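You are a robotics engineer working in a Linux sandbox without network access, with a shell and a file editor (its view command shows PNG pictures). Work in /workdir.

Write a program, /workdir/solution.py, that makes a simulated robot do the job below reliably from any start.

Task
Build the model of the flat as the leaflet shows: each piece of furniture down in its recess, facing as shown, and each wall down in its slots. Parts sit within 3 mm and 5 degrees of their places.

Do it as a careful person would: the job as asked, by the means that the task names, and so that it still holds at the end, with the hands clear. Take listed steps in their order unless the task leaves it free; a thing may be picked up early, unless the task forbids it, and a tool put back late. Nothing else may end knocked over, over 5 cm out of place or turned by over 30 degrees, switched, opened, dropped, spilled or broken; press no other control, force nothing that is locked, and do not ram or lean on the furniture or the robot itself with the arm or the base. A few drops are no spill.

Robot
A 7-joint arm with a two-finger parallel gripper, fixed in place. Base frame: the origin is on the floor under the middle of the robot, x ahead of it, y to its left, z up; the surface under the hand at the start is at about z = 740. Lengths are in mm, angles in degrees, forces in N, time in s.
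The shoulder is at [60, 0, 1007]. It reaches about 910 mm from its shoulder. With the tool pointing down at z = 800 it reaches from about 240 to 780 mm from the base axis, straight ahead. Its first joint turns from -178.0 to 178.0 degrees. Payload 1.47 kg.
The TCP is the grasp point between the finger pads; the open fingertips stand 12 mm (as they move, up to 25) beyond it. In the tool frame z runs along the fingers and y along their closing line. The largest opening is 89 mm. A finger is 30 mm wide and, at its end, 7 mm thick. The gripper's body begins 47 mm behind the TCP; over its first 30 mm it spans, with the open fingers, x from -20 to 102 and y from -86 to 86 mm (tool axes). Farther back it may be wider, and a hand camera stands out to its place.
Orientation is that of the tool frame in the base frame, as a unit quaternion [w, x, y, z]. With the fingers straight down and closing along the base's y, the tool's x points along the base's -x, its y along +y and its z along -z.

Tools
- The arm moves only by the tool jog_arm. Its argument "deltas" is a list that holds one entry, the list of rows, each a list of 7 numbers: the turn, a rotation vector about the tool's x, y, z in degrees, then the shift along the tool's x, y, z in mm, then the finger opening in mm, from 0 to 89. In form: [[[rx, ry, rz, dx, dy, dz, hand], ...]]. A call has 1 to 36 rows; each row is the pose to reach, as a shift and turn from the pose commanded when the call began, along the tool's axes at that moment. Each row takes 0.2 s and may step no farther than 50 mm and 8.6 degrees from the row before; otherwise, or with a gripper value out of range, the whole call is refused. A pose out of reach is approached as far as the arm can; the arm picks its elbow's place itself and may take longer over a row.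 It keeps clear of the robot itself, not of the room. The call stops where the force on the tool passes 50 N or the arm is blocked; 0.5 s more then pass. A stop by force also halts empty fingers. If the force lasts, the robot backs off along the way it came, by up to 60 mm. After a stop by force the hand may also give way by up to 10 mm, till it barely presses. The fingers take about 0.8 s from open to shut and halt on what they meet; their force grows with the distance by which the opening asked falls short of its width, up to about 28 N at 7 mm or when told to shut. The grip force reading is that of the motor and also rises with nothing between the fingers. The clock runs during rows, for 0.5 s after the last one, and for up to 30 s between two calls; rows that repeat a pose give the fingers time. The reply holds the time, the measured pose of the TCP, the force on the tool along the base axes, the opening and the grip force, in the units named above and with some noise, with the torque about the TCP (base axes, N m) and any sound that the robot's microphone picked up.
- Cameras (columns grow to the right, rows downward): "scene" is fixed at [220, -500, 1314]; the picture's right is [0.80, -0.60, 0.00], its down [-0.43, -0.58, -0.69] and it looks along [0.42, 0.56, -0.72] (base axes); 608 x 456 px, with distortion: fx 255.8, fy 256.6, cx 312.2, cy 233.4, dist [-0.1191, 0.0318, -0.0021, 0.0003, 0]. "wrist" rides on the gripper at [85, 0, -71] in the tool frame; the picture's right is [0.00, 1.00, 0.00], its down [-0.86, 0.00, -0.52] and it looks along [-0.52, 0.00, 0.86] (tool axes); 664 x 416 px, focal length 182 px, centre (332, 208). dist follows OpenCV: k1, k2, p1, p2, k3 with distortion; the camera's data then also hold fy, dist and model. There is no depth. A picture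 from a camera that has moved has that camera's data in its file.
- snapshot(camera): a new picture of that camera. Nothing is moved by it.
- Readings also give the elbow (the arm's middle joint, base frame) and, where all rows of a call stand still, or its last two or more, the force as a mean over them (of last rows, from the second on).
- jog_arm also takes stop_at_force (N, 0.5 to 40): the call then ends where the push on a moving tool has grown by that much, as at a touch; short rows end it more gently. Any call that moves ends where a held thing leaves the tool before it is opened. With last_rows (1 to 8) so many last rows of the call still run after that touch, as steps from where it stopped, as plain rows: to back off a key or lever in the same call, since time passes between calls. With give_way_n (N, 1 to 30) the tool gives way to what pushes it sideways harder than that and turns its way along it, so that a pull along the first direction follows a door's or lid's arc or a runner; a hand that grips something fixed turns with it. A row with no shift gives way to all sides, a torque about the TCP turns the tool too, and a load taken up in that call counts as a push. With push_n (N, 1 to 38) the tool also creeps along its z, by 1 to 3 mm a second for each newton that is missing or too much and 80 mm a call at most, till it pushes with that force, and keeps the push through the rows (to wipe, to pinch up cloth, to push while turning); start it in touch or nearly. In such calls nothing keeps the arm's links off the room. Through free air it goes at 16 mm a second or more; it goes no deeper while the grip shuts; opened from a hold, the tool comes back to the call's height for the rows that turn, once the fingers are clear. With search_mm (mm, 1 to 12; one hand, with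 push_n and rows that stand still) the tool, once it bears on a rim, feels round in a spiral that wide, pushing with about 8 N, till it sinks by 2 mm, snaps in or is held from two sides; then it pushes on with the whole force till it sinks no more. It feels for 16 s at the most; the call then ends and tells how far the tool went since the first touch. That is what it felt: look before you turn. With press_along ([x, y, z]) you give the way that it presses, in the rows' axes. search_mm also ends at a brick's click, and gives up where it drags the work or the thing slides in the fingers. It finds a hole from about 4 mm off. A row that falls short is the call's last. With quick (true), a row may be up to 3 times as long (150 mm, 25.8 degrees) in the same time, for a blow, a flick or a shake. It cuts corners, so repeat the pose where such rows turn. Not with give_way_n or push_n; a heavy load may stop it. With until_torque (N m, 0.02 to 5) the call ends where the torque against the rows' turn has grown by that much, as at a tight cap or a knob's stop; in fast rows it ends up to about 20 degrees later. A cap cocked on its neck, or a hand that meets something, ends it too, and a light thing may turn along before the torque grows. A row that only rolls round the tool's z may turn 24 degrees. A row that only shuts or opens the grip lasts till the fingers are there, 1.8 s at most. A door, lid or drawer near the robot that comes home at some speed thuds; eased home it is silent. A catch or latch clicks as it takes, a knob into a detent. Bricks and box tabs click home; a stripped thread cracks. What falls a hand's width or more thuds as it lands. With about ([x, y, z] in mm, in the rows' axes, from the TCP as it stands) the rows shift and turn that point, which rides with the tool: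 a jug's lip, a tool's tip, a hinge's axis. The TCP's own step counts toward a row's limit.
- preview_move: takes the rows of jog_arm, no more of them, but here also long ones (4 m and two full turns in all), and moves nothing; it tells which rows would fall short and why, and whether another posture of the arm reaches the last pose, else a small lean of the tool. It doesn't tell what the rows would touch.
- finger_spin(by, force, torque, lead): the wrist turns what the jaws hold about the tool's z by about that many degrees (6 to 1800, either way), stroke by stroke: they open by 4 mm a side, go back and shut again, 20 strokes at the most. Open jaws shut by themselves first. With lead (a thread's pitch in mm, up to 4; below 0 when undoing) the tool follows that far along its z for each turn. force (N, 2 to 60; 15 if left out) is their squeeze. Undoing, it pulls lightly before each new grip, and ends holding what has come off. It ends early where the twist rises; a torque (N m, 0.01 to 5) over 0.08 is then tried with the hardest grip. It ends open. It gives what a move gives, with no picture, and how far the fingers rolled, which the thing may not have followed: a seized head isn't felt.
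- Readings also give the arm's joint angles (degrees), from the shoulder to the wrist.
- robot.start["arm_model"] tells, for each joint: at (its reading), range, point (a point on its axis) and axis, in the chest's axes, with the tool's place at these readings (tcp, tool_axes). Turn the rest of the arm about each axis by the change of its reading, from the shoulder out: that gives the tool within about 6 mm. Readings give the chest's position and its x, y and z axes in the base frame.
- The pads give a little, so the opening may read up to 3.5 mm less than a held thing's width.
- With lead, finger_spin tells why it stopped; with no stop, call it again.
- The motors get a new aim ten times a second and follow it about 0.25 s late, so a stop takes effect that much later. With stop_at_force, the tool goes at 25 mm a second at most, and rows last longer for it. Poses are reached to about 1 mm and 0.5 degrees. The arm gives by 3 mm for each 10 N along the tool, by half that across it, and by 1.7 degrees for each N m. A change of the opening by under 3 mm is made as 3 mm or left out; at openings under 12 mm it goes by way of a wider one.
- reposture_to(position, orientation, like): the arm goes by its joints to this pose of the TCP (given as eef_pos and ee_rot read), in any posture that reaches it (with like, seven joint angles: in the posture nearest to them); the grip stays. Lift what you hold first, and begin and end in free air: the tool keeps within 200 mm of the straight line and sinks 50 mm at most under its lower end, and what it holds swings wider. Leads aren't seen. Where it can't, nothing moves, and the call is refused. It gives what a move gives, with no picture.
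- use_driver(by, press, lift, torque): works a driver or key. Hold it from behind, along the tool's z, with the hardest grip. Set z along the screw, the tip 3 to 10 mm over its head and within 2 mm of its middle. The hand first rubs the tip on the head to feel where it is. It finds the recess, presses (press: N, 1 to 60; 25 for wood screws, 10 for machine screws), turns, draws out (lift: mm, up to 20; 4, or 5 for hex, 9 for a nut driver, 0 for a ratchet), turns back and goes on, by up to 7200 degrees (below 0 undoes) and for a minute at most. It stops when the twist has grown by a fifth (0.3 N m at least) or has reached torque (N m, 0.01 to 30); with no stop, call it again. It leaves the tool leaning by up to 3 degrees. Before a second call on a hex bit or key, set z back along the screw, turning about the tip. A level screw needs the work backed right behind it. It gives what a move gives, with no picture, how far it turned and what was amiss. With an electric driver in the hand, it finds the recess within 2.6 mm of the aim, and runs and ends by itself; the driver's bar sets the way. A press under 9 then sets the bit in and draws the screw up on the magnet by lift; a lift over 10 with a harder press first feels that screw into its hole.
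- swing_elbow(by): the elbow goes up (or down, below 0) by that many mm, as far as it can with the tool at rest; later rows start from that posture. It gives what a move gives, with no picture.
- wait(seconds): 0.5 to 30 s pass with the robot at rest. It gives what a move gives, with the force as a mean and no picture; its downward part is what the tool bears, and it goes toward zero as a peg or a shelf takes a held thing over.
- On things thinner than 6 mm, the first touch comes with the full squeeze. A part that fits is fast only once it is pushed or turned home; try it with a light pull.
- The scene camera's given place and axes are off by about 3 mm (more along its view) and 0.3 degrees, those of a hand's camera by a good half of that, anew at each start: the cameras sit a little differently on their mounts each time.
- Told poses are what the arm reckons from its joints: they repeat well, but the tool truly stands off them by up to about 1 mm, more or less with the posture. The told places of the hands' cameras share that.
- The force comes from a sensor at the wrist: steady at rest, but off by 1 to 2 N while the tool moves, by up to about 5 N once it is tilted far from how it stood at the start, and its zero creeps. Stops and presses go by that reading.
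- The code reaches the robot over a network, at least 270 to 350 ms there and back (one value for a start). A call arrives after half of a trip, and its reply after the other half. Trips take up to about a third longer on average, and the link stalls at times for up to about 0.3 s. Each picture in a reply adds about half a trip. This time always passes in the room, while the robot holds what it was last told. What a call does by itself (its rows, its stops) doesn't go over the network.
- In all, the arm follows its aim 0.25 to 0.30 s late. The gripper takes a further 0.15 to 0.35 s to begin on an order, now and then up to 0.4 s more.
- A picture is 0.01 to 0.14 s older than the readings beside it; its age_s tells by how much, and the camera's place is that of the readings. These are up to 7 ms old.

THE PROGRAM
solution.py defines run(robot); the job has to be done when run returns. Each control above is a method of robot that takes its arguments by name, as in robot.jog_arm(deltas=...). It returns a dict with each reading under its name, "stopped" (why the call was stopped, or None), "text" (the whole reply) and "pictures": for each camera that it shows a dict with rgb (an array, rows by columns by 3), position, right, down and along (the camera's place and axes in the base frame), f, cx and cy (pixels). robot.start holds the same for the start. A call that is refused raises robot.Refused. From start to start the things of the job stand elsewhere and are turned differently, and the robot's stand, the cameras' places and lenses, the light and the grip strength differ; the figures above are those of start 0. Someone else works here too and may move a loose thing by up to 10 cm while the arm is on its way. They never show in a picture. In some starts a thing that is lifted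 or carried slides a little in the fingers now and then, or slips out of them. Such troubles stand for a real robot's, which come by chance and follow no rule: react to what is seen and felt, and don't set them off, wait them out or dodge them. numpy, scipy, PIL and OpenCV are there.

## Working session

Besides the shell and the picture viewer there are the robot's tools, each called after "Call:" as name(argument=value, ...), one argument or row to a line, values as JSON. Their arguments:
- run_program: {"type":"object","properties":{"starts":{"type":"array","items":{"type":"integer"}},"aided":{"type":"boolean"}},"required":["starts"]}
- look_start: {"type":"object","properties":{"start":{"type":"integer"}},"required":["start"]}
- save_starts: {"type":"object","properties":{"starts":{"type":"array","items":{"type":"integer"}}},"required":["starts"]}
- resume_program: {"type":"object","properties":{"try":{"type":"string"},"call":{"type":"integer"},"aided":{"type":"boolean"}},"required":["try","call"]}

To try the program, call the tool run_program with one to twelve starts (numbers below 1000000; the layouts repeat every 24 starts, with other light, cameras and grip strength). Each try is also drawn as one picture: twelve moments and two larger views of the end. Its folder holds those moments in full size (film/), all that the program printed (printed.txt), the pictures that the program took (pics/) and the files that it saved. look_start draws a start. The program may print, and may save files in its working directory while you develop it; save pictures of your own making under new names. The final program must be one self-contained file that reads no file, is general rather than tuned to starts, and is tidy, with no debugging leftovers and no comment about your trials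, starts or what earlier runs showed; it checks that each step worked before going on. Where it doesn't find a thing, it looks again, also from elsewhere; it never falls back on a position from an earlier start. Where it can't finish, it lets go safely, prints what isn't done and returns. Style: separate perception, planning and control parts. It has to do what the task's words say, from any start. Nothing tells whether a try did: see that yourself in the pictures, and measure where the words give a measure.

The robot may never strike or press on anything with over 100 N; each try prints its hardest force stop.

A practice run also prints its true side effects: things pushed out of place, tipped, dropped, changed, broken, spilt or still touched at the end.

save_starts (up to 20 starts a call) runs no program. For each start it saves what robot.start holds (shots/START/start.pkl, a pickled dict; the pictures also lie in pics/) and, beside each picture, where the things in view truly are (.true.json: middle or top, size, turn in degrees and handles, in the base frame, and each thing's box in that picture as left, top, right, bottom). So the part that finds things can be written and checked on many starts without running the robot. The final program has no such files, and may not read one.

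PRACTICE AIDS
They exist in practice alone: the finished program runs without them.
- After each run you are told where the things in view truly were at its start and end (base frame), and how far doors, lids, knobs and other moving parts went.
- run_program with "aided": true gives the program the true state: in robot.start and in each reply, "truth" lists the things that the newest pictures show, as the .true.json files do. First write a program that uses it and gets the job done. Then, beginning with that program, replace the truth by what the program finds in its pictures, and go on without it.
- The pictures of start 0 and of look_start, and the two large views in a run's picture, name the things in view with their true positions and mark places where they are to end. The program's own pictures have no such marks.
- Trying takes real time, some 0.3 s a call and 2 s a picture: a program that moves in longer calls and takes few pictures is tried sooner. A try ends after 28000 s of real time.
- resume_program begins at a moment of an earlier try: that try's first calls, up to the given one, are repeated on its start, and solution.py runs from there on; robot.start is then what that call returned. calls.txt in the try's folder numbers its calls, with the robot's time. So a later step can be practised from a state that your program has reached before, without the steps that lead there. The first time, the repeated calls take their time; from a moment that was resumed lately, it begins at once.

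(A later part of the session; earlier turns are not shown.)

View /workdir/runs/065_start112/film.png

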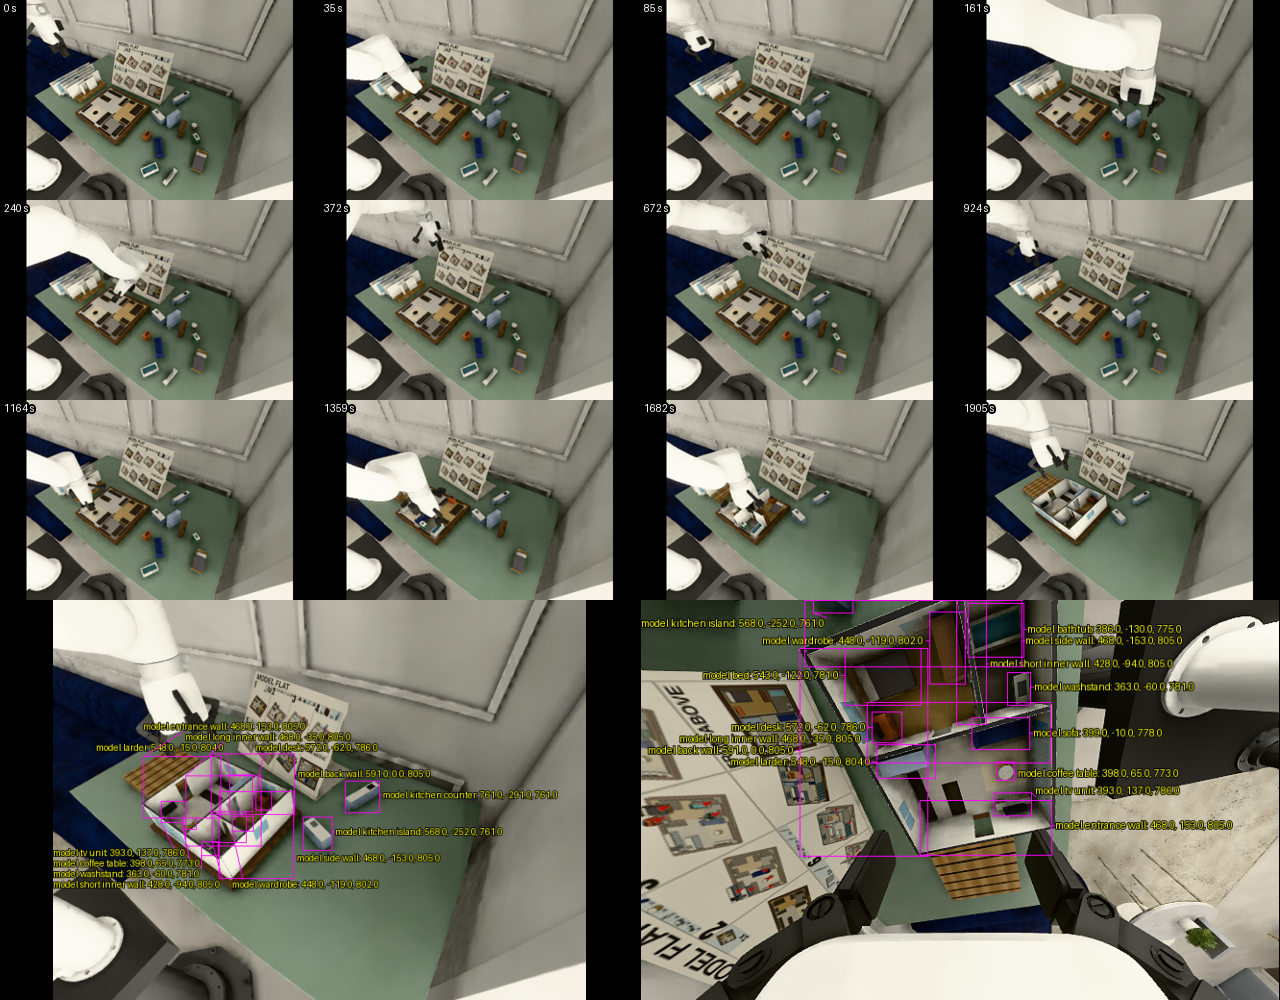

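```bash
cd /workdir; cat runs/065_start112/printed.txt; ls runs/065_start112 runs/065_start112/pics | head -30; wc -l src/*; cat src/g_job.py
```

```text
Setback: the kitchen counter can't be reached
Setback: the kitchen counter can't be reached
Setback: the kitchen counter can't be reached
Setback: the kitchen island can't be reached
Setback: the kitchen island isn't to be found
Setback: the kitchen island isn't to be found
Not in place: kitchen counter, kitchen island
runs/065_start112:
calls.txt
film
film.png
pics
printed.txt
solution.py

runs/065_start112/pics:
000_scene.json
000_scene.png
000_wrist.json
000_wrist.png
001_scene.json
001_scene.png
005_wrist.json
005_wrist.png
008_wrist.json
008_wrist.png
012_wrist.json
012_wrist.png
016_wrist.json
016_wrist.png
020_wrist.json
020_wrist.png
032_wrist.json
032_wrist.png
036_wrist.json
036_wrist.png
041_wrist.json
   178 src/a_geometry.py
   123 src/b_kit.py
   123 src/b_parts.py
    41 src/b_zhand.py
   223 src/c_vision.py
   220 src/d_finding.py
   105 src/d_scene.py
   253 src/d_spotting.py
   175 src/d_tumbled.py
   581 src/e_planning.py
   112 src/f_control.py
   651 src/g_job.py
  2785 total


# ======================================================================================
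# The job: getting about and looking
# ======================================================================================

SURFACE_HEIGHT = 740.0
SURVEY_SPOTS = [(-330, 0), (90, 200), (290, 130), (480, 130), (480, -100), (290, -100), (100, -150)]
FURTHER_SPOTS = [(400, 330), (-500, -100), (-500, 150), (-330, 300), (-100, -170), (-80, 190), (560, 20), (380, 20)]


class Scout:
    """Moves the hand about the table and keeps the scene up to date."""

    def __init__(self, arm):
        self.arm, self.scene, self.tone, self.hold = arm, None, None, None
        self.faced, self.fallen, self.searches = set(), set(), Counter()

    def load(self):
        """What the hand carries, in the tool's frame."""
        return Boxes() if self.hold is None else self.hold.part.shape.blocks.at(self.hold.pose)

    def travel(self, goal, unsure=Boxes()):
        """Tells whether there was a way to the goal. An arm with its elbow out swings in another
        way than foreseen, so its way is planned anew once it has risen."""
        arm = self.arm
        legs = route(arm.aim, arm.joints, goal, hand_boxes(arm.opening) + self.load(), self.scene.obstacles(), unsure)
        for k, (straight, pose) in enumerate(legs or []):
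            if not (arm.go(pose) if straight else arm.reposture(pose)):
                raise Trouble(f"the arm stopped on its way: {arm.stopped}")
            if straight and k < len(legs) - 1 and abs(arm.joints[2]) > 20 and self.travel(goal, unsure):
                break
        return legs is not None

    def look(self):
        view = self.arm.look()
        self.tone = balance(view, self.tone)
        return view

    def look_at(self, points, distance, wish, *without):
        """A view of the points, or None where there is no place to look from."""
        unsure = self.scene.unsure()
        for tool in itertools.islice(lookouts(points, distance, self.scene, wish, self.arm.joints, *without), 8):
            if self.travel(tool, unsure):
                return self.look()
        return None

    def look_down_on(self, spots, distance=290):
        """Views of these places on the table, or of what stands there."""
        views = [self.look_at(carry(self.scene.table, [[x, y, 0]]), distance, from_above)
                 or self.look_at(carry(self.scene.table, [[x, y, 95]]), distance - 70, from_above) for x, y in spots]
        return [view for view in views if view is not None]

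    def look_round(self, point, part):
        """Near views of a part about this point, from three sides."""
        wishes = [from_side((self.scene.table @ turn(z=yaw))[:3, 0], 35) for yaw in (30, 150, 270)]
        views = [self.look_at(point[None], 260 if part.is_wall else 170, wish, part) for wish in wishes]
        return [view for view in views if view is not None]

    def find_the_plate(self):
        height = SURFACE_HEIGHT - TABLE_TOP
        for camera, swing in [("scene", 0), ("wrist", 0), ("scene", 50), ("wrist", -50), ("wrist", -50)]:
            goal = turn(z=swing) @ self.arm.aim
            if swing and posture(goal) is not None:
                self.arm.reposture(goal)
            view = self.arm.look(camera)
            match, plate = find_plate(view, height)
            if match > 0.65:
                self.tone = table_tone(view, plate)
                balance(view, self.tone)
                self.scene = Scene(plate, plate, find_leaflet([view], plate))
                return
        raise Trouble("the plate isn't to be seen")

    def feel_the_plate(self):
        """The height of the plate's top, from a touch with the shut fingers."""
        spot = carry(self.scene.plate, [-30, 0, tip_reach(0)])
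        tool = tool_pose(spot, np.degrees(np.arctan2(spot[1], spot[0])))
        self.arm.set_opening(0)
        height = None
        if self.travel(raised(tool, 70)):
            if self.arm.lower(raised(tool, 12)) and not self.arm.lower(raised(tool, -12), 1.5, 3):
                height = self.arm.pose[2, 3] - tip_reach(0)
            self.arm.go(raised(tool, 70))
        self.arm.set_opening(WIDEST)
        return height

    def calibrate(self):
        """Looks at the plate from all round, for its pose and for the camera's on the hand."""
        scene, views = self.scene, []
        for yaw, slant, distance in [(180, 25, 270), (250, 30, 230), (290, 10, 280), (0, 25, 260), (90, 10, 230)]:
            wish = from_side((scene.plate @ turn(z=yaw))[:3, 0], slant)
            views.append(self.look_at(scene.plate[None, :3, 3], distance, wish))
        views = [view for view in views if view is not None]
        self.tone = np.median([table_tone(view, scene.plate) for view in views], axis=0)
        for view in views:
            self.tone = balance(view, self.tone)
        _, rough = max((find_plate(view, scene.plate[2, 3]) for view in views[::2]), key=lambda found: found[0])
        scene.plate = fit_pose(PLATE, rough, views, [0.01, 0.01, 3, 8, 8, 0.01], windows=(8, 6, 4, 2)).pose
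        scene.leaflet = find_leaflet(views, scene.plate)
        fits = [(view, fit_pose(PLATE, scene.plate, [view], [1, 1, 1, 5, 5, 5])) for view in views]
        fits = [(view, fit) for view, fit in fits if fit.count > 200 and fit.share > 0.7]
        if len(fits) < 2:
            raise Trouble("the plate doesn't look as the leaflet shows")
        height = self.feel_the_plate()
        self.arm.mount, scene.plate = calibrate_mount(
            [view for view, _ in fits], [inverse(view.pose) @ fit.pose for view, fit in fits], height)
        log("mount", untwist(self.arm.mount), len(fits), "felt", height, "plate", untwist(scene.plate)[2:], "leaflet", untwist(inverse(scene.plate) @ scene.leaflet)[2:5])
        scene.table = scene.plate
        for view in views:
            view.pose = view.told @ self.arm.mount
        scene.flooring = see_flooring(views, scene.plate)
        return views

    def survey(self):
        self.find_the_plate()
        scene, views = self.scene, self.calibrate()
        for spots in (SURVEY_SPOTS, FURTHER_SPOTS):
            if len(scene.loose) < len(PARTS):
                views += self.look_down_on(spots)
                if scene.rack is None:
                    self.note_the_rack(views)
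                spot(FURNITURE, views, scene, WHOLE_TABLE)
        scene.surveyed = True
        log("missing", [p.name for p in PARTS if p not in scene.loose])

    def check_the_plate(self):
        x, y, _ = carry(inverse(self.scene.table), self.scene.plate[:3, 3])
        views = self.look_down_on([(x - 80, y), (x + 80, y)], 310)
        if views:
            self.scene.plate = find_moved_plate(views, self.scene)

    def note_the_rack(self, views):
        """Finds the rack, and which wall stands where in it."""
        scene = self.scene
        sighting = find_rack(views, scene, WHOLE_TABLE, RACK_ROWS)
        if sighting is None or sighting.score < 0.55:
            return
        scene.rack = sighting.pose
        sides = [self.look_at(carry(scene.rack, [[0, 30 * side, 100]]), 220, from_side(side * scene.rack[:3, 1], 25))
                 for side in (1, -1)]
        scene.racked = sort_walls(WALLS, scene.rack, RACK_ROWS, views + [view for view in sides if view])
        for part, place in scene.racked.items():
            scene.note(part, scene.rack @ place)
        log("walls", [(p.name[:5], *np.round(untwist(scene.racked[p])[[2, 4]]).tolist()) for p in WALLS])

    def find_the_rack_again(self, views, area):
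        scene = self.scene
        rows = [(part.shape.size[0], scene.racked[part][1, 3]) for part in scene.in_rack()]
        sighting = find_rack(views, scene, area, rows) if rows else None
        if sighting is None or sighting.score < 0.6:
            return
        there, here = (examine_rack(pose, rows, views, scene).score for pose in (sighting.pose, scene.rack))
        if there > here + 0.1:
            rack = sighting.pose
            if rack[:3, 0] @ scene.rack[:3, 0] < 0:
                rack = rack @ shift(y=2 * np.mean(rows, axis=0)[1]) @ turn(z=180)
            for part in scene.in_rack():
                (scene.note if part in scene.loose else scene.lose)(part, rack @ scene.racked[part])
            scene.rack = rack

    def find_in_rack(self, part, views):
        """Tells whether a wall stands in its row of the rack."""
        scene = self.scene
        if part not in scene.racked:
            return False
        sighting = examine_row(part.shape, scene.rack @ scene.racked[part], views, scene.screens(part))
        log("  in rack", untwist(inverse(scene.rack @ scene.racked[part]) @ sighting.pose), sighting.edges, sighting.colours)
        if sighting.edges > 0.55 and sighting.colours > 0.7:
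            scene.note(part, sighting.pose)
        return part in scene.loose

    def find_fallen(self, part, views, area):
        """Looks for a part that may lie anyhow, and makes sure of it from nearby."""
        scene, last_pose = self.scene, self.scene.lost.get(part, self.scene.plate)
        for point in Evidence(part, views, scene).places(area, 2):
            if not part.is_wall:
                scene.lose(part, shift(*point) @ shift(*-part.shape.hull.centres[0]))
            near = sorted(views, key=lambda view: np.linalg.norm(view.eye - point))[:2]
            near += self.look_round(point + (40 if part.is_wall else 10) * UP, part)
            sighting = spot_fallen(part, point, last_pose, near, scene)
            if sighting is not None:
                scene.note(part, sighting.pose)
                for other in [] if part.is_wall else scene.seated_near(part, 20):
                    self.confirm(other, near)
                return

    def seek(self, part):
        """Looks for a part: round where it was last seen, then all over the table."""
        scene, views = self.scene, []
        x, y, _ = carry(inverse(scene.table), scene.lost.get(part, scene.plate)[:3, 3])
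        self.faced.discard(part)
        self.searches[part] += 1
        for spots, area in [([(x - 50, y + 30), (x + 50, y - 50)], (x - 220, x + 220, y - 220, y + 220)),
                            ([(0, 0)] + SURVEY_SPOTS, WHOLE_TABLE), (FURTHER_SPOTS, WHOLE_TABLE)]:
            views += self.look_down_on(spots, 250)
            if not views:
                continue
            if part.is_wall and scene.rack is None:
                self.note_the_rack(views)
            elif part.is_wall and not self.find_in_rack(part, views):
                self.find_the_rack_again(views, area)
                self.find_in_rack(part, views)
            elif not part.is_wall and part not in self.fallen:
                spot([part], views, scene, area)
            if part not in scene.loose and (part in self.fallen or area is WHOLE_TABLE):
                self.fallen.add(part)
                self.find_fallen(part, views, area)
            if part in scene.loose:
                log("  found again", part.name, untwist(scene.loose[part]))
                del self.searches[part]
                return
        raise Trouble(f"the {part.name} isn't to be found")

    def sight(self, part, views):
        """Fits a loose part to fresh views, of which the last has to show it."""
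        scene = self.scene
        pose, screens = scene.loose[part], scene.screens(part)
        if part.is_wall:
            sighting = examine(part.shape, pose, views, screens, STANDING, (10, 6, 4, 2, 1.5))
        elif scene.on_table(part, pose):
            sighting = examine(part.shape, pose, views[-1:], screens)
        else:
            sighting = examine(part.shape, pose, views, screens, NEARLY)
        log("  sight", untwist(inverse(scene.loose[part]) @ sighting.pose), sighting.edges, sighting.colours)
        if sighting.merit < 0.3 and sighting.edges < 0.7:
            scene.lose(part, pose)
            raise Trouble(f"the {part.name} isn't where it was")
        if len(views) > 1 and not (part.is_wall or part.handles or len(part.turns) > 1):
            same, other = (examine(part.shape, spun(part.shape, sighting.pose, yaw), views, screens)
                           for yaw in (0, 180))
            log("  ways", same.score, other.score)
            sighting = other if other.score > same.score + 0.03 else sighting
        moved = displacement(part.shape, scene.loose[part], sighting.pose)
        scene.note(part, sighting.pose)
        if moved > 10:
            raise Trouble(f"the {part.name} isn't quite where it was")

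    def check_surroundings(self, view):
        scene = self.scene
        gone = [part for part in FURNITURE if part in scene.loose and has_gone(part, scene, view)]
        for part in gone:
            scene.lose(part, scene.loose[part])
        if gone:
            raise Trouble(f"the {gone[0].name} has been moved")

    def confirm(self, part, views):
        """Whether the views show a part still seated. If not, the scene is put right."""
        scene = self.scene
        seat = scene.plate @ scene.seated[part]
        sighting, down = examine_seat(part, seat, views, scene)
        if sighting.pixels <= 200 or down and sighting.edges > 0.55:
            return True
        views = views[-3:] + self.look_round(carry(seat, part.shape.size[2] * UP), part)
        sighting, down = examine_seat(part, seat, views, scene)
        if sighting.edges < 0.6:
            fallen = spot_fallen(part, carry(seat, part.shape.hull.centres[0]), seat, views, scene)
            if fallen and fallen.edges > sighting.edges + 0.12 and displacement(part.shape, fallen.pose, seat) > 8:
                sighting, down = fallen, False
        if not down:
            (scene.note if sighting.merit > 0.45 else scene.lose)(part, sighting.pose)
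            self.fallen.add(part)
        return down

    def check_facing(self, part):
        """Tells the front of a plain cabinet, and which end is up, by its handles."""
        scene, (end, front, top), height = self.scene, part.shape.high, part.handles[0][1]
< truncated lines 319-386 >
        if not arm.lower(scene.loose[part] @ move.approach):
            self.blame(move, f"the hand met something at the {part.name}")
        return views

    def blame(self, move, message):
        """Gives up a way of taking hold. The part is looked for anew, and another way preferred."""
        scene, part = self.scene, move.part
        scene.lose(part, {**scene.lost, **scene.loose}[part])
        scene.mishaps.append(scene.lost[part] @ move.approach)
        raise Trouble(message)

    def pick(self, move):
        arm, scene, part = self.arm, self.scene, move.part
        views = self.reach_for(move)
        arm.set_opening(move.width - 9)
        log("  grip", arm.opening, "of", move.width, arm.force, "tilt", 180 - lean(arm.pose), move.grip[:3, 3])
        self.origin, screens = scene.loose[part], scene.screens(part)
        if part in scene.in_rack() and lean(self.origin) < 1:
            scene.racked[part] = inverse(scene.rack) @ self.origin
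        scene.lose(part, self.origin)
        if not -4 < arm.opening - move.width < 2.5 + 0.5 * move.skew:
            self.blame(move, f"the fingers missed the {part.name}")
        if move.rescues_wall:
            view, in_hand = self.look(), inverse(move.grip)
        elif move.skew > 1:
            stood = inverse(arm.pose) @ self.origin
            arm.follow(line(arm.aim, raised(arm.aim, 15), 5) + [raised(arm.aim, 15)] * 3)
            view = self.look()
            in_hand = turned_pose(part, [stood, squared(stood, part)], view, screens)
        else:
            view = self.look()
            in_hand = squared(inverse(view.tool) @ gripped_pose(part, self.origin, views + [view], screens), part)
        scene.forget(part)
        self.hold, self.move, self.setbacks = Hold(part, in_hand, arm.opening, view, screens), move, 0
        if not arm.go(raised(arm.aim, 45), step=12):
            raise Trouble(f"lifting the {part.name} failed: {arm.stopped}")
        if not move.rescues_wall:
            self.check_hold()

    def withdraw(self):
        """Opens a little, rises or backs clear of everything and opens wide. A finger that may
        lie under a part is drawn out first."""
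        arm, things = self.arm, self.scene.obstacles()
        if arm.ask < arm.opening - 3:
            arm.set_opening(arm.opening + 7)
        self.hold = None
        if abs(arm.aim[2, 1]) > 0.5:
            arm.lower(arm.aim @ shift(z=-45))
        ways = [shift(*distance * way) @ arm.aim for way in (UP, -arm.aim[:3, 2]) for distance in range(0, 151, 10)]
        hand = hand_boxes(arm.opening) + hand_boxes(WIDEST)
        clear = next((pose for pose in ways if hand.at(pose).gap(things, 25) > 20), raised(arm.aim, 150))
        if clear is not ways[0]:
            arm.go(clear, step=15)
        arm.set_opening(WIDEST)

    def check_hold(self):
        """A view, in which the held part has been seen in the fingers."""
        view = self.look()
        if not self.hold.update(view, self.scene.screens()):
            self.setbacks += 1
            raise Trouble(f"the {self.hold.part.name} doesn't sit well in the fingers")
        return view

    def take_aim(self):
        """The plate's pose as the hand's camera sees it from here."""
        view, scene = self.check_hold(), self.scene
        plate = locate_plate([view], scene, self.load().at(view.tool))
        if plate is None:
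            raise Trouble("the plate isn't where it was")
        scene.plate = level(plate, scene.plate[2, 3])
        return plate

    def insert(self, seat, depth):
        """Lowers the held part into this pose, giving way to the rim. Tells whether it got in."""
        arm, tool = self.arm, seat @ inverse(self.hold.pose)

        def height():
            return (arm.pose - tool)[2, 3]

        arm.follow(line(arm.aim, raised(tool, depth + HOVER), 3) + [raised(tool, depth + HOVER)] * 2)
        hanging, give = arm.force, np.zeros(3)
        for _ in range(5):
            arm.lower(shift(*give) @ raised(tool, -4), 1.3, 5)
            touch = height()
            log("  insert", round(touch, 1), untwist(inverse(seat) @ arm.pose @ self.hold.pose), arm.force - hanging)
            if touch < 1.2:
                return True
            arm.follow([shift(*give) @ raised(tool, touch - 2)] * 4)
            push = (arm.force - hanging) * [1, 1, 0]
            log("  press", round(height(), 1), arm.force - hanging)
            if touch - height() < 0.7 and (np.linalg.norm(push) < 1 or height() < depth - 3.5):
                break
            give = np.clip(give + np.clip(push / 4, -0.7, 0.7), -1.5, 1.5)
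            arm.follow([shift(*give) @ raised(tool, height() + 0.3)] * 2)
        if height() < depth - 3.5:
            return True
        arm.go(raised(arm.aim, HOVER + max(0, depth - height())), step=3)
        return False

    def feel_way_in(self, find_seat, depth):
        """Tries the seat, and then places a little to each side of it."""
        for along, across in NUDGES:
            seat, sideways = find_seat(), unit(self.arm.aim[:3, 1] * [1, 1, 0])
            if self.insert(shift(*(along * np.cross(sideways, UP) + across * sideways)) @ seat, depth):
                return
        raise Trouble(f"the {self.hold.part.name} doesn't go in")

    def seat(self):
        arm, scene, part, seat = self.arm, self.scene, self.move.part, self.move.seat
        side, height = way_in(part, seat, scene)

        def above(plate, up):
            return plate @ shift(*side, part.depth + up) @ seat @ inverse(self.hold.pose)

        if not self.travel(above(scene.plate, height)):
            raise Trouble(f"there is no way to the {part.name}'s place")
        plate = self.take_aim()
        if not (arm.go(above(plate, height)) and arm.lower(above(plate, HOVER))):
            raise Trouble(f"the {part.name} met something on its way down")
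        self.feel_way_in(lambda: self.take_aim() @ seat, part.depth)
        scene.seated[part] = seat
        self.withdraw()
        self.check_seat(part)

    def check_seat(self, part):
        scene, seat = self.scene, self.scene.plate @ self.scene.seated[part]
        if part.is_wall:
            outward = seat[:3, 1] * np.sign((seat - scene.plate)[:3, 3] @ seat[:3, 1])
            view = self.look_at(carry(seat, [[0, 0, 85]]), 220, either_side(outward, 35), part)
        else:
            view = self.look()
        if view is not None and not self.confirm(part, [view]):
            raise Trouble(f"the {part.name} isn't down in its place")

    def put_down(self, goal):
        arm, scene, part = self.arm, self.scene, self.hold.part
        if not self.travel(raised(goal @ inverse(self.hold.pose), 45)):
            raise Trouble(f"there is no way to put the {part.name} down")
        view = self.look()
        self.hold.update(view, scene.screens())
        if self.setbacks < 2:
            self.check_surroundings(view)
        tool = goal @ inverse(self.hold.pose)
        arm.go(raised(tool, 45))
        if arm.lower(raised(tool, 6)):
            arm.lower(raised(tool, -6), 1.5)
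        log("  put down", untwist(inverse(goal) @ arm.pose @ self.hold.pose))
        scene.note(part, goal)
        self.withdraw()

    def put_in_rack(self, place):
        """Lowers the held wall into a row, however it hangs, and lets it settle between the pads."""
        arm, scene, part = self.arm, self.scene, self.hold.part
        tool, height = place @ inverse(self.hold.pose), 70
        if not self.travel(raised(tool, height)):
            raise Trouble("there is no way to the rack")
        for across in (0, 1.2, -1.2, 2.4, -2.4, 3.6, -3.6, 0):
            arm.go(raised(tool @ shift(y=across), height + 3), step=3)
            arm.lower(raised(tool @ shift(y=across), -3), 3)
            height = (arm.pose - tool)[2, 3]
            log("  rack", across, round(height, 1), arm.force)
            if height < RACK_DEPTH - 4:
                break
        arm.set_opening(self.move.width + 6)
        scene.lose(part, place)
        scene.racked.pop(part, None)
        if lean(place) < 1:
            scene.racked[part] = inverse(scene.rack) @ place
        self.withdraw()

    def put_back(self):
        scene, move = self.scene, self.move
        if move.part.is_wall:
            self.put_in_rack(move.goal if move.rescues_wall else scene.rack @ scene.racked[move.part])
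        else:
            self.put_down(self.origin)

    def drag(self, drag):
        """Draws a lying wall along under the fingertips. It is looked for anew afterwards."""
        arm, scene, part, touch = self.arm, self.scene, drag.part, drag.stops[0]
        arm.set_opening(drag.opening)
        scene.lose(part, scene.loose[part])
        if not (self.travel(raised(touch, 40)) and arm.lower(raised(touch, 15))):
            raise Trouble(f"there is no way to the {part.name}")
        if arm.lower(raised(touch, -5), 1.5, 3):
            raise Trouble(f"the {part.name} isn't under the fingers")
        log("  touch", (arm.pose - touch)[2, 3], arm.force)
        if arm.wipe(drag.stops, 7):
            scene.lose(part, drag.goal)
        log("  dragged", (arm.pose - drag.stops[-1])[:3, 3], arm.force, arm.opening)
        self.withdraw()

    def make_room(self, part):
        """Marks a wall that hems a piece in to go back to the rack, or else has the part looked for anew."""
        scene = self.scene
        walls = [other for other in scene.seated_near(part, 120) if other.is_wall]
        if walls and not any(other.is_wall for other in [part, *scene.astray()]):
            scene.note(walls[0], scene.poses()[walls[0]])
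        else:
            self.give_ups[part] += 1
            scene.lose(part, scene.loose[part])

    def choose_move(self, part):
        """What to pick up next for this part's sake. Whatever lies about on the model goes first."""
        scene = self.scene
        for other in [other for other in scene.lost if not self.searches[other]]:
            self.attempt(self.seek, other)
        move = plan_tidying([other for other in scene.astray() if other is not part or part.is_wall], scene)
        if move is None:
            if part not in scene.loose:
                self.seek(part)
                return self.choose_move(part)
            if part.handles and part not in self.faced and lean(scene.loose[part]) < 3:
                self.check_facing(part)
            upright = part in scene.in_rack() if part.is_wall else lean(scene.loose[part]) < 3
            move = plan_next(part, scene, upright and (part in self.faced or not part.handles))
        if move is None:
            self.make_room(part)
            raise Trouble(f"the {part.name} can't be reached")
        log("  move", move.part.name, *(["drag aside"] if isinstance(move, Drag) else ["seat" if move.seat is not None else "aside", round(move.cost, 1)]))
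        return move

    def step(self, part):
        """Does the next thing that brings this part nearer to its seat."""
        if self.hold is None:
            move = self.choose_move(part)
            if isinstance(move, Drag):
                self.drag(move)
                return
            self.pick(move)
        if self.move.rescues_wall:
            self.put_in_rack(self.move.goal)
            self.inspect(list(self.scene.seated))
        elif self.setbacks >= 2:
            self.put_back()
            self.check_the_plate()
        elif self.move.seat is None:
            self.put_down(self.move.goal)
        else:
            self.seat()

    def recover(self):
        """After a step that failed: gets the hand clear, and finds out whether it still holds."""
        arm, scene = self.arm, self.scene
        if self.hold is not None:
            arm.rest(4)
            if arm.opening > min(self.hold.opening, self.move.width) - 3:
                self.setbacks += 1
                underside = self.load().at(arm.aim).corners()[:, 2].min()
                arm.go(raised(arm.aim, max(0, scene.plate[2, 3] + 30 - underside)), step=12)
                return
            scene.lose(self.hold.part, arm.pose @ self.hold.pose)
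            self.fallen.add(self.hold.part)
        self.withdraw()

    def let_go(self):
        """Sets down what the hand still holds, where it was taken from or else where it is."""
        if self.hold is not None:
            self.setbacks = 2
            self.attempt(self.put_back)
        if self.hold is not None:
            self.attempt(self.arm.lower, raised(self.arm.aim, -250))
            self.scene.lose(self.hold.part, self.arm.pose @ self.hold.pose)
            self.attempt(self.withdraw)

    def attempt(self, action, *arguments):
        """Tells whether the action went through."""
        try:
            action(*arguments)
            return True
        except (Trouble, self.arm.robot.Refused, ValueError, LookupError) as trouble:
            print(f"Setback: {trouble}")
            log("TROUBLE", trouble if isinstance(trouble, Trouble) else __import__("traceback").format_exc())
            return False

    def install(self, parts):
        """Works on the first part that isn't seated, till each is seated or has been given up."""
        attempts = Counter()
        while waiting := [part for part in parts if part not in self.scene.seated and attempts[part] < ATTEMPTS
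                          and self.searches[part] + self.give_ups[part] < SEARCHES]:
            attempts[waiting[0]] += 1
            log(waiting[0].name)
            if not self.attempt(self.step, waiting[0]) and not self.attempt(self.recover):
                self.attempt(self.recover)
        self.let_go()

    def inspect(self, parts):
        """Looks at the model from all round, for parts that aren't down in their places."""
        scene, centre = self.scene, carry(self.scene.plate, [[0, 0, 90]])
        wishes = [from_side((scene.plate @ turn(z=yaw))[:3, 0], 30) for yaw in (215, 325)] + [from_above]
        views = [view for view in (self.look_at(centre, 240, wish) for wish in wishes) if view is not None]
        for part in parts:
            if views and part in scene.seated:
                log(part.name)
                self.confirm(part, views)

    def build(self):
        home = self.arm.aim
        if not self.attempt(self.survey):
            if self.scene is not None:
                self.travel(home, self.scene.unsure())
            self.survey()
        for parts, new in [(FURNITURE, FURNITURE), (PARTS, WALLS)]:
            for _ in range(2):
                self.install(parts)
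                self.attempt(self.inspect, new)
                if all(part in self.scene.seated for part in parts):
                    break


def run(robot):
    builder = Builder(Arm(robot))
    builder.attempt(builder.build)
    builder.let_go()
    left = [part.name for part in PARTS if builder.scene is None or part not in builder.scene.seated]
    print("Not in place: " + ", ".join(left) if left else "The flat is built.")
```

```bash
cd /workdir; sed -n 315,390p src/g_job.py; cut -c1-150 runs/065_start112/calls.txt | sed -n 1,90p
```

```text
        self.sight(part, views)
        arm.ask = move.opening
        hover = move.hover(scene.loose[part], move.opening)
        if not (self.travel(hover) if part.is_wall else arm.lower(hover)):
            self.blame(move, f"the hand met something over the {part.name}")
        arm.set_opening(move.opening)
        views.append(self.look())
        self.check_surroundings(views[1])
        self.sight(part, views)
        return views

    def reach_for(self, move):
        """Brings the open fingers round the part. Gives the views from the way there."""
        arm, scene, part, views = self.arm, self.scene, move.part, []
        if move.rescues_wall:
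            arm.set_opening(move.opening)
            hover = move.hover(scene.loose[part], move.opening)
            if not self.attempt(self.travel, hover) or apart(arm.aim, hover)[0] > 1:
                self.blame(move, f"there is no way to the {part.name}")
        else:
            views = self.come_over(move)
        if not arm.lower(scene.loose[part] @ move.approach):
            self.blame(move, f"the hand met something at the {part.name}")
        return views

    def blame(self, move, message):
        """Gives up a way of taking hold. The part is looked for anew, and another way preferred."""
        scene, part = self.scene, move.part
        scene.lose(part, {**scene.lost, **scene.loose}[part])
        scene.mishaps.append(scene.lost[part] @ move.approach)
        raise Trouble(message)

    def pick(self, move):
        arm, scene, part = self.arm, self.scene, move.part
        views = self.reach_for(move)
        arm.set_opening(move.width - 9)
        log("  grip", arm.opening, "of", move.width, arm.force, "tilt", 180 - lean(arm.pose), move.grip[:3, 3])
        self.origin, screens = scene.loose[part], scene.screens(part)
        if part in scene.in_rack() and lean(self.origin) < 1:
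            scene.racked[part] = inverse(scene.rack) @ self.origin
        scene.lose(part, self.origin)
        if not -4 < arm.opening - move.width < 2.5 + 0.5 * move.skew:
            self.blame(move, f"the fingers missed the {part.name}")
        if move.rescues_wall:
            view, in_hand = self.look(), inverse(move.grip)
        elif move.skew > 1:
            stood = inverse(arm.pose) @ self.origin
            arm.follow(line(arm.aim, raised(arm.aim, 15), 5) + [raised(arm.aim, 15)] * 3)
            view = self.look()
            in_hand = turned_pose(part, [stood, squared(stood, part)], view, screens)
        else:
            view = self.look()
            in_hand = squared(inverse(view.tool) @ gripped_pose(part, self.origin, views + [view], screens), part)
        scene.forget(part)
        self.hold, self.move, self.setbacks = Hold(part, in_hand, arm.opening, view, screens), move, 0
        if not arm.go(raised(arm.aim, 45), step=12):
            raise Trouble(f"lifting the {part.name} failed: {arm.stopped}")
        if not move.rescues_wall:
            self.check_hold()

    def withdraw(self):
        """Opens a little, rises or backs clear of everything and opens wide. A finger that may
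        lie under a part is drawn out first."""
        arm, things = self.arm, self.scene.obstacles()
        if arm.ask < arm.opening - 3:
            arm.set_opening(arm.opening + 7)
        self.hold = None
        if abs(arm.aim[2, 1]) > 0.5:
            arm.lower(arm.aim @ shift(z=-45))
        ways = [shift(*distance * way) @ arm.aim for way in (UP, -arm.aim[:3, 2]) for distance in range(0, 151, 10)]
        hand = hand_boxes(arm.opening) + hand_boxes(WIDEST)
        clear = next((pose for pose in ways if hand.at(pose).gap(things, 25) > 20), raised(arm.aim, 150))
        if clear is not ways[0]:
            arm.go(clear, step=15)
        arm.set_opening(WIDEST)

1 0.2 s snapshot
2 5.6 s reposture_to
3 6.7 s jog_arm
4 7.0 s snapshot
5 9.3 s reposture_to
6 10.3 s jog_arm
7 10.7 s snapshot
8 13.3 s reposture_to
9 14.4 s jog_arm
10 14.7 s snapshot
11 18.9 s reposture_to
12 19.9 s jog_arm
13 20.2 s snapshot
14 22.9 s reposture_to
15 24.0 s jog_arm
16 24.3 s snapshot
17 34.8 s jog_arm
18 36.5 s jog_arm
19 39.9 s jog_arm
20 42.8 s jog_arm
21 44.4 s jog_arm
22 46.9 s jog_arm
23 49.2 s reposture_to
24 50.2 s jog_arm
25 50.5 s snapshot
26 53.6 s reposture_to
27 55.4 s jog_arm
28 55.7 s snapshot
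29 58.0 s jog_arm
30 59.6 s reposture_to
31 61.8 s jog_arm
32 62.1 s snapshot
33 64.3 s reposture_to
34 65.4 s jog_arm
35 65.7 s snapshot
36 67.7 s reposture_to
37 68.8 s jog_arm
38 69.1 s snapshot
39 70.8 s reposture_to
40 71.9 s jog_arm
41 72.2 s snapshot
42 79.3 s reposture_to
43 80.4 s jog_arm
44 80.7 s snapshot
45 85.4 s reposture_to
46 86.5 s jog_arm
47 86.8 s snapshot
48 119.0 s jog_arm
49 121.9 s reposture_to
50 124.3 s jog_arm
51 124.6 s snapshot
52 127.5 s jog_arm
53 130.8 s reposture_to
54 132.9 s jog_arm
55 133.2 s snapshot
56 135.3 s reposture_to
57 136.3 s jog_arm
58 136.6 s snapshot
59 139.2 s reposture_to
60 141.0 s jog_arm
61 141.3 s snapshot
62 144.6 s reposture_to
63 145.6 s jog_arm
64 145.9 s snapshot
65 149.0 s reposture_to
66 150.1 s jog_arm
67 150.4 s snapshot
68 152.6 s jog_arm
69 155.6 s reposture_to
70 158.4 s jog_arm
71 158.7 s snapshot
72 160.8 s reposture_to
73 161.8 s jog_arm
74 162.2 s snapshot
75 168.7 s reposture_to
76 169.7 s jog_arm
77 170.0 s snapshot
78 172.3 s jog_arm
79 172.6 s snapshot
80 174.8 s jog_arm
81 175.1 s snapshot
82 177.3 s reposture_to
83 178.3 s jog_arm
84 178.7 s snapshot
85 181.8 s reposture_to
86 183.6 s jog_arm
87 183.9 s snapshot
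88 186.4 s jog_arm
89 188.1 s reposture_to
90 190.1 s jog_arm
```

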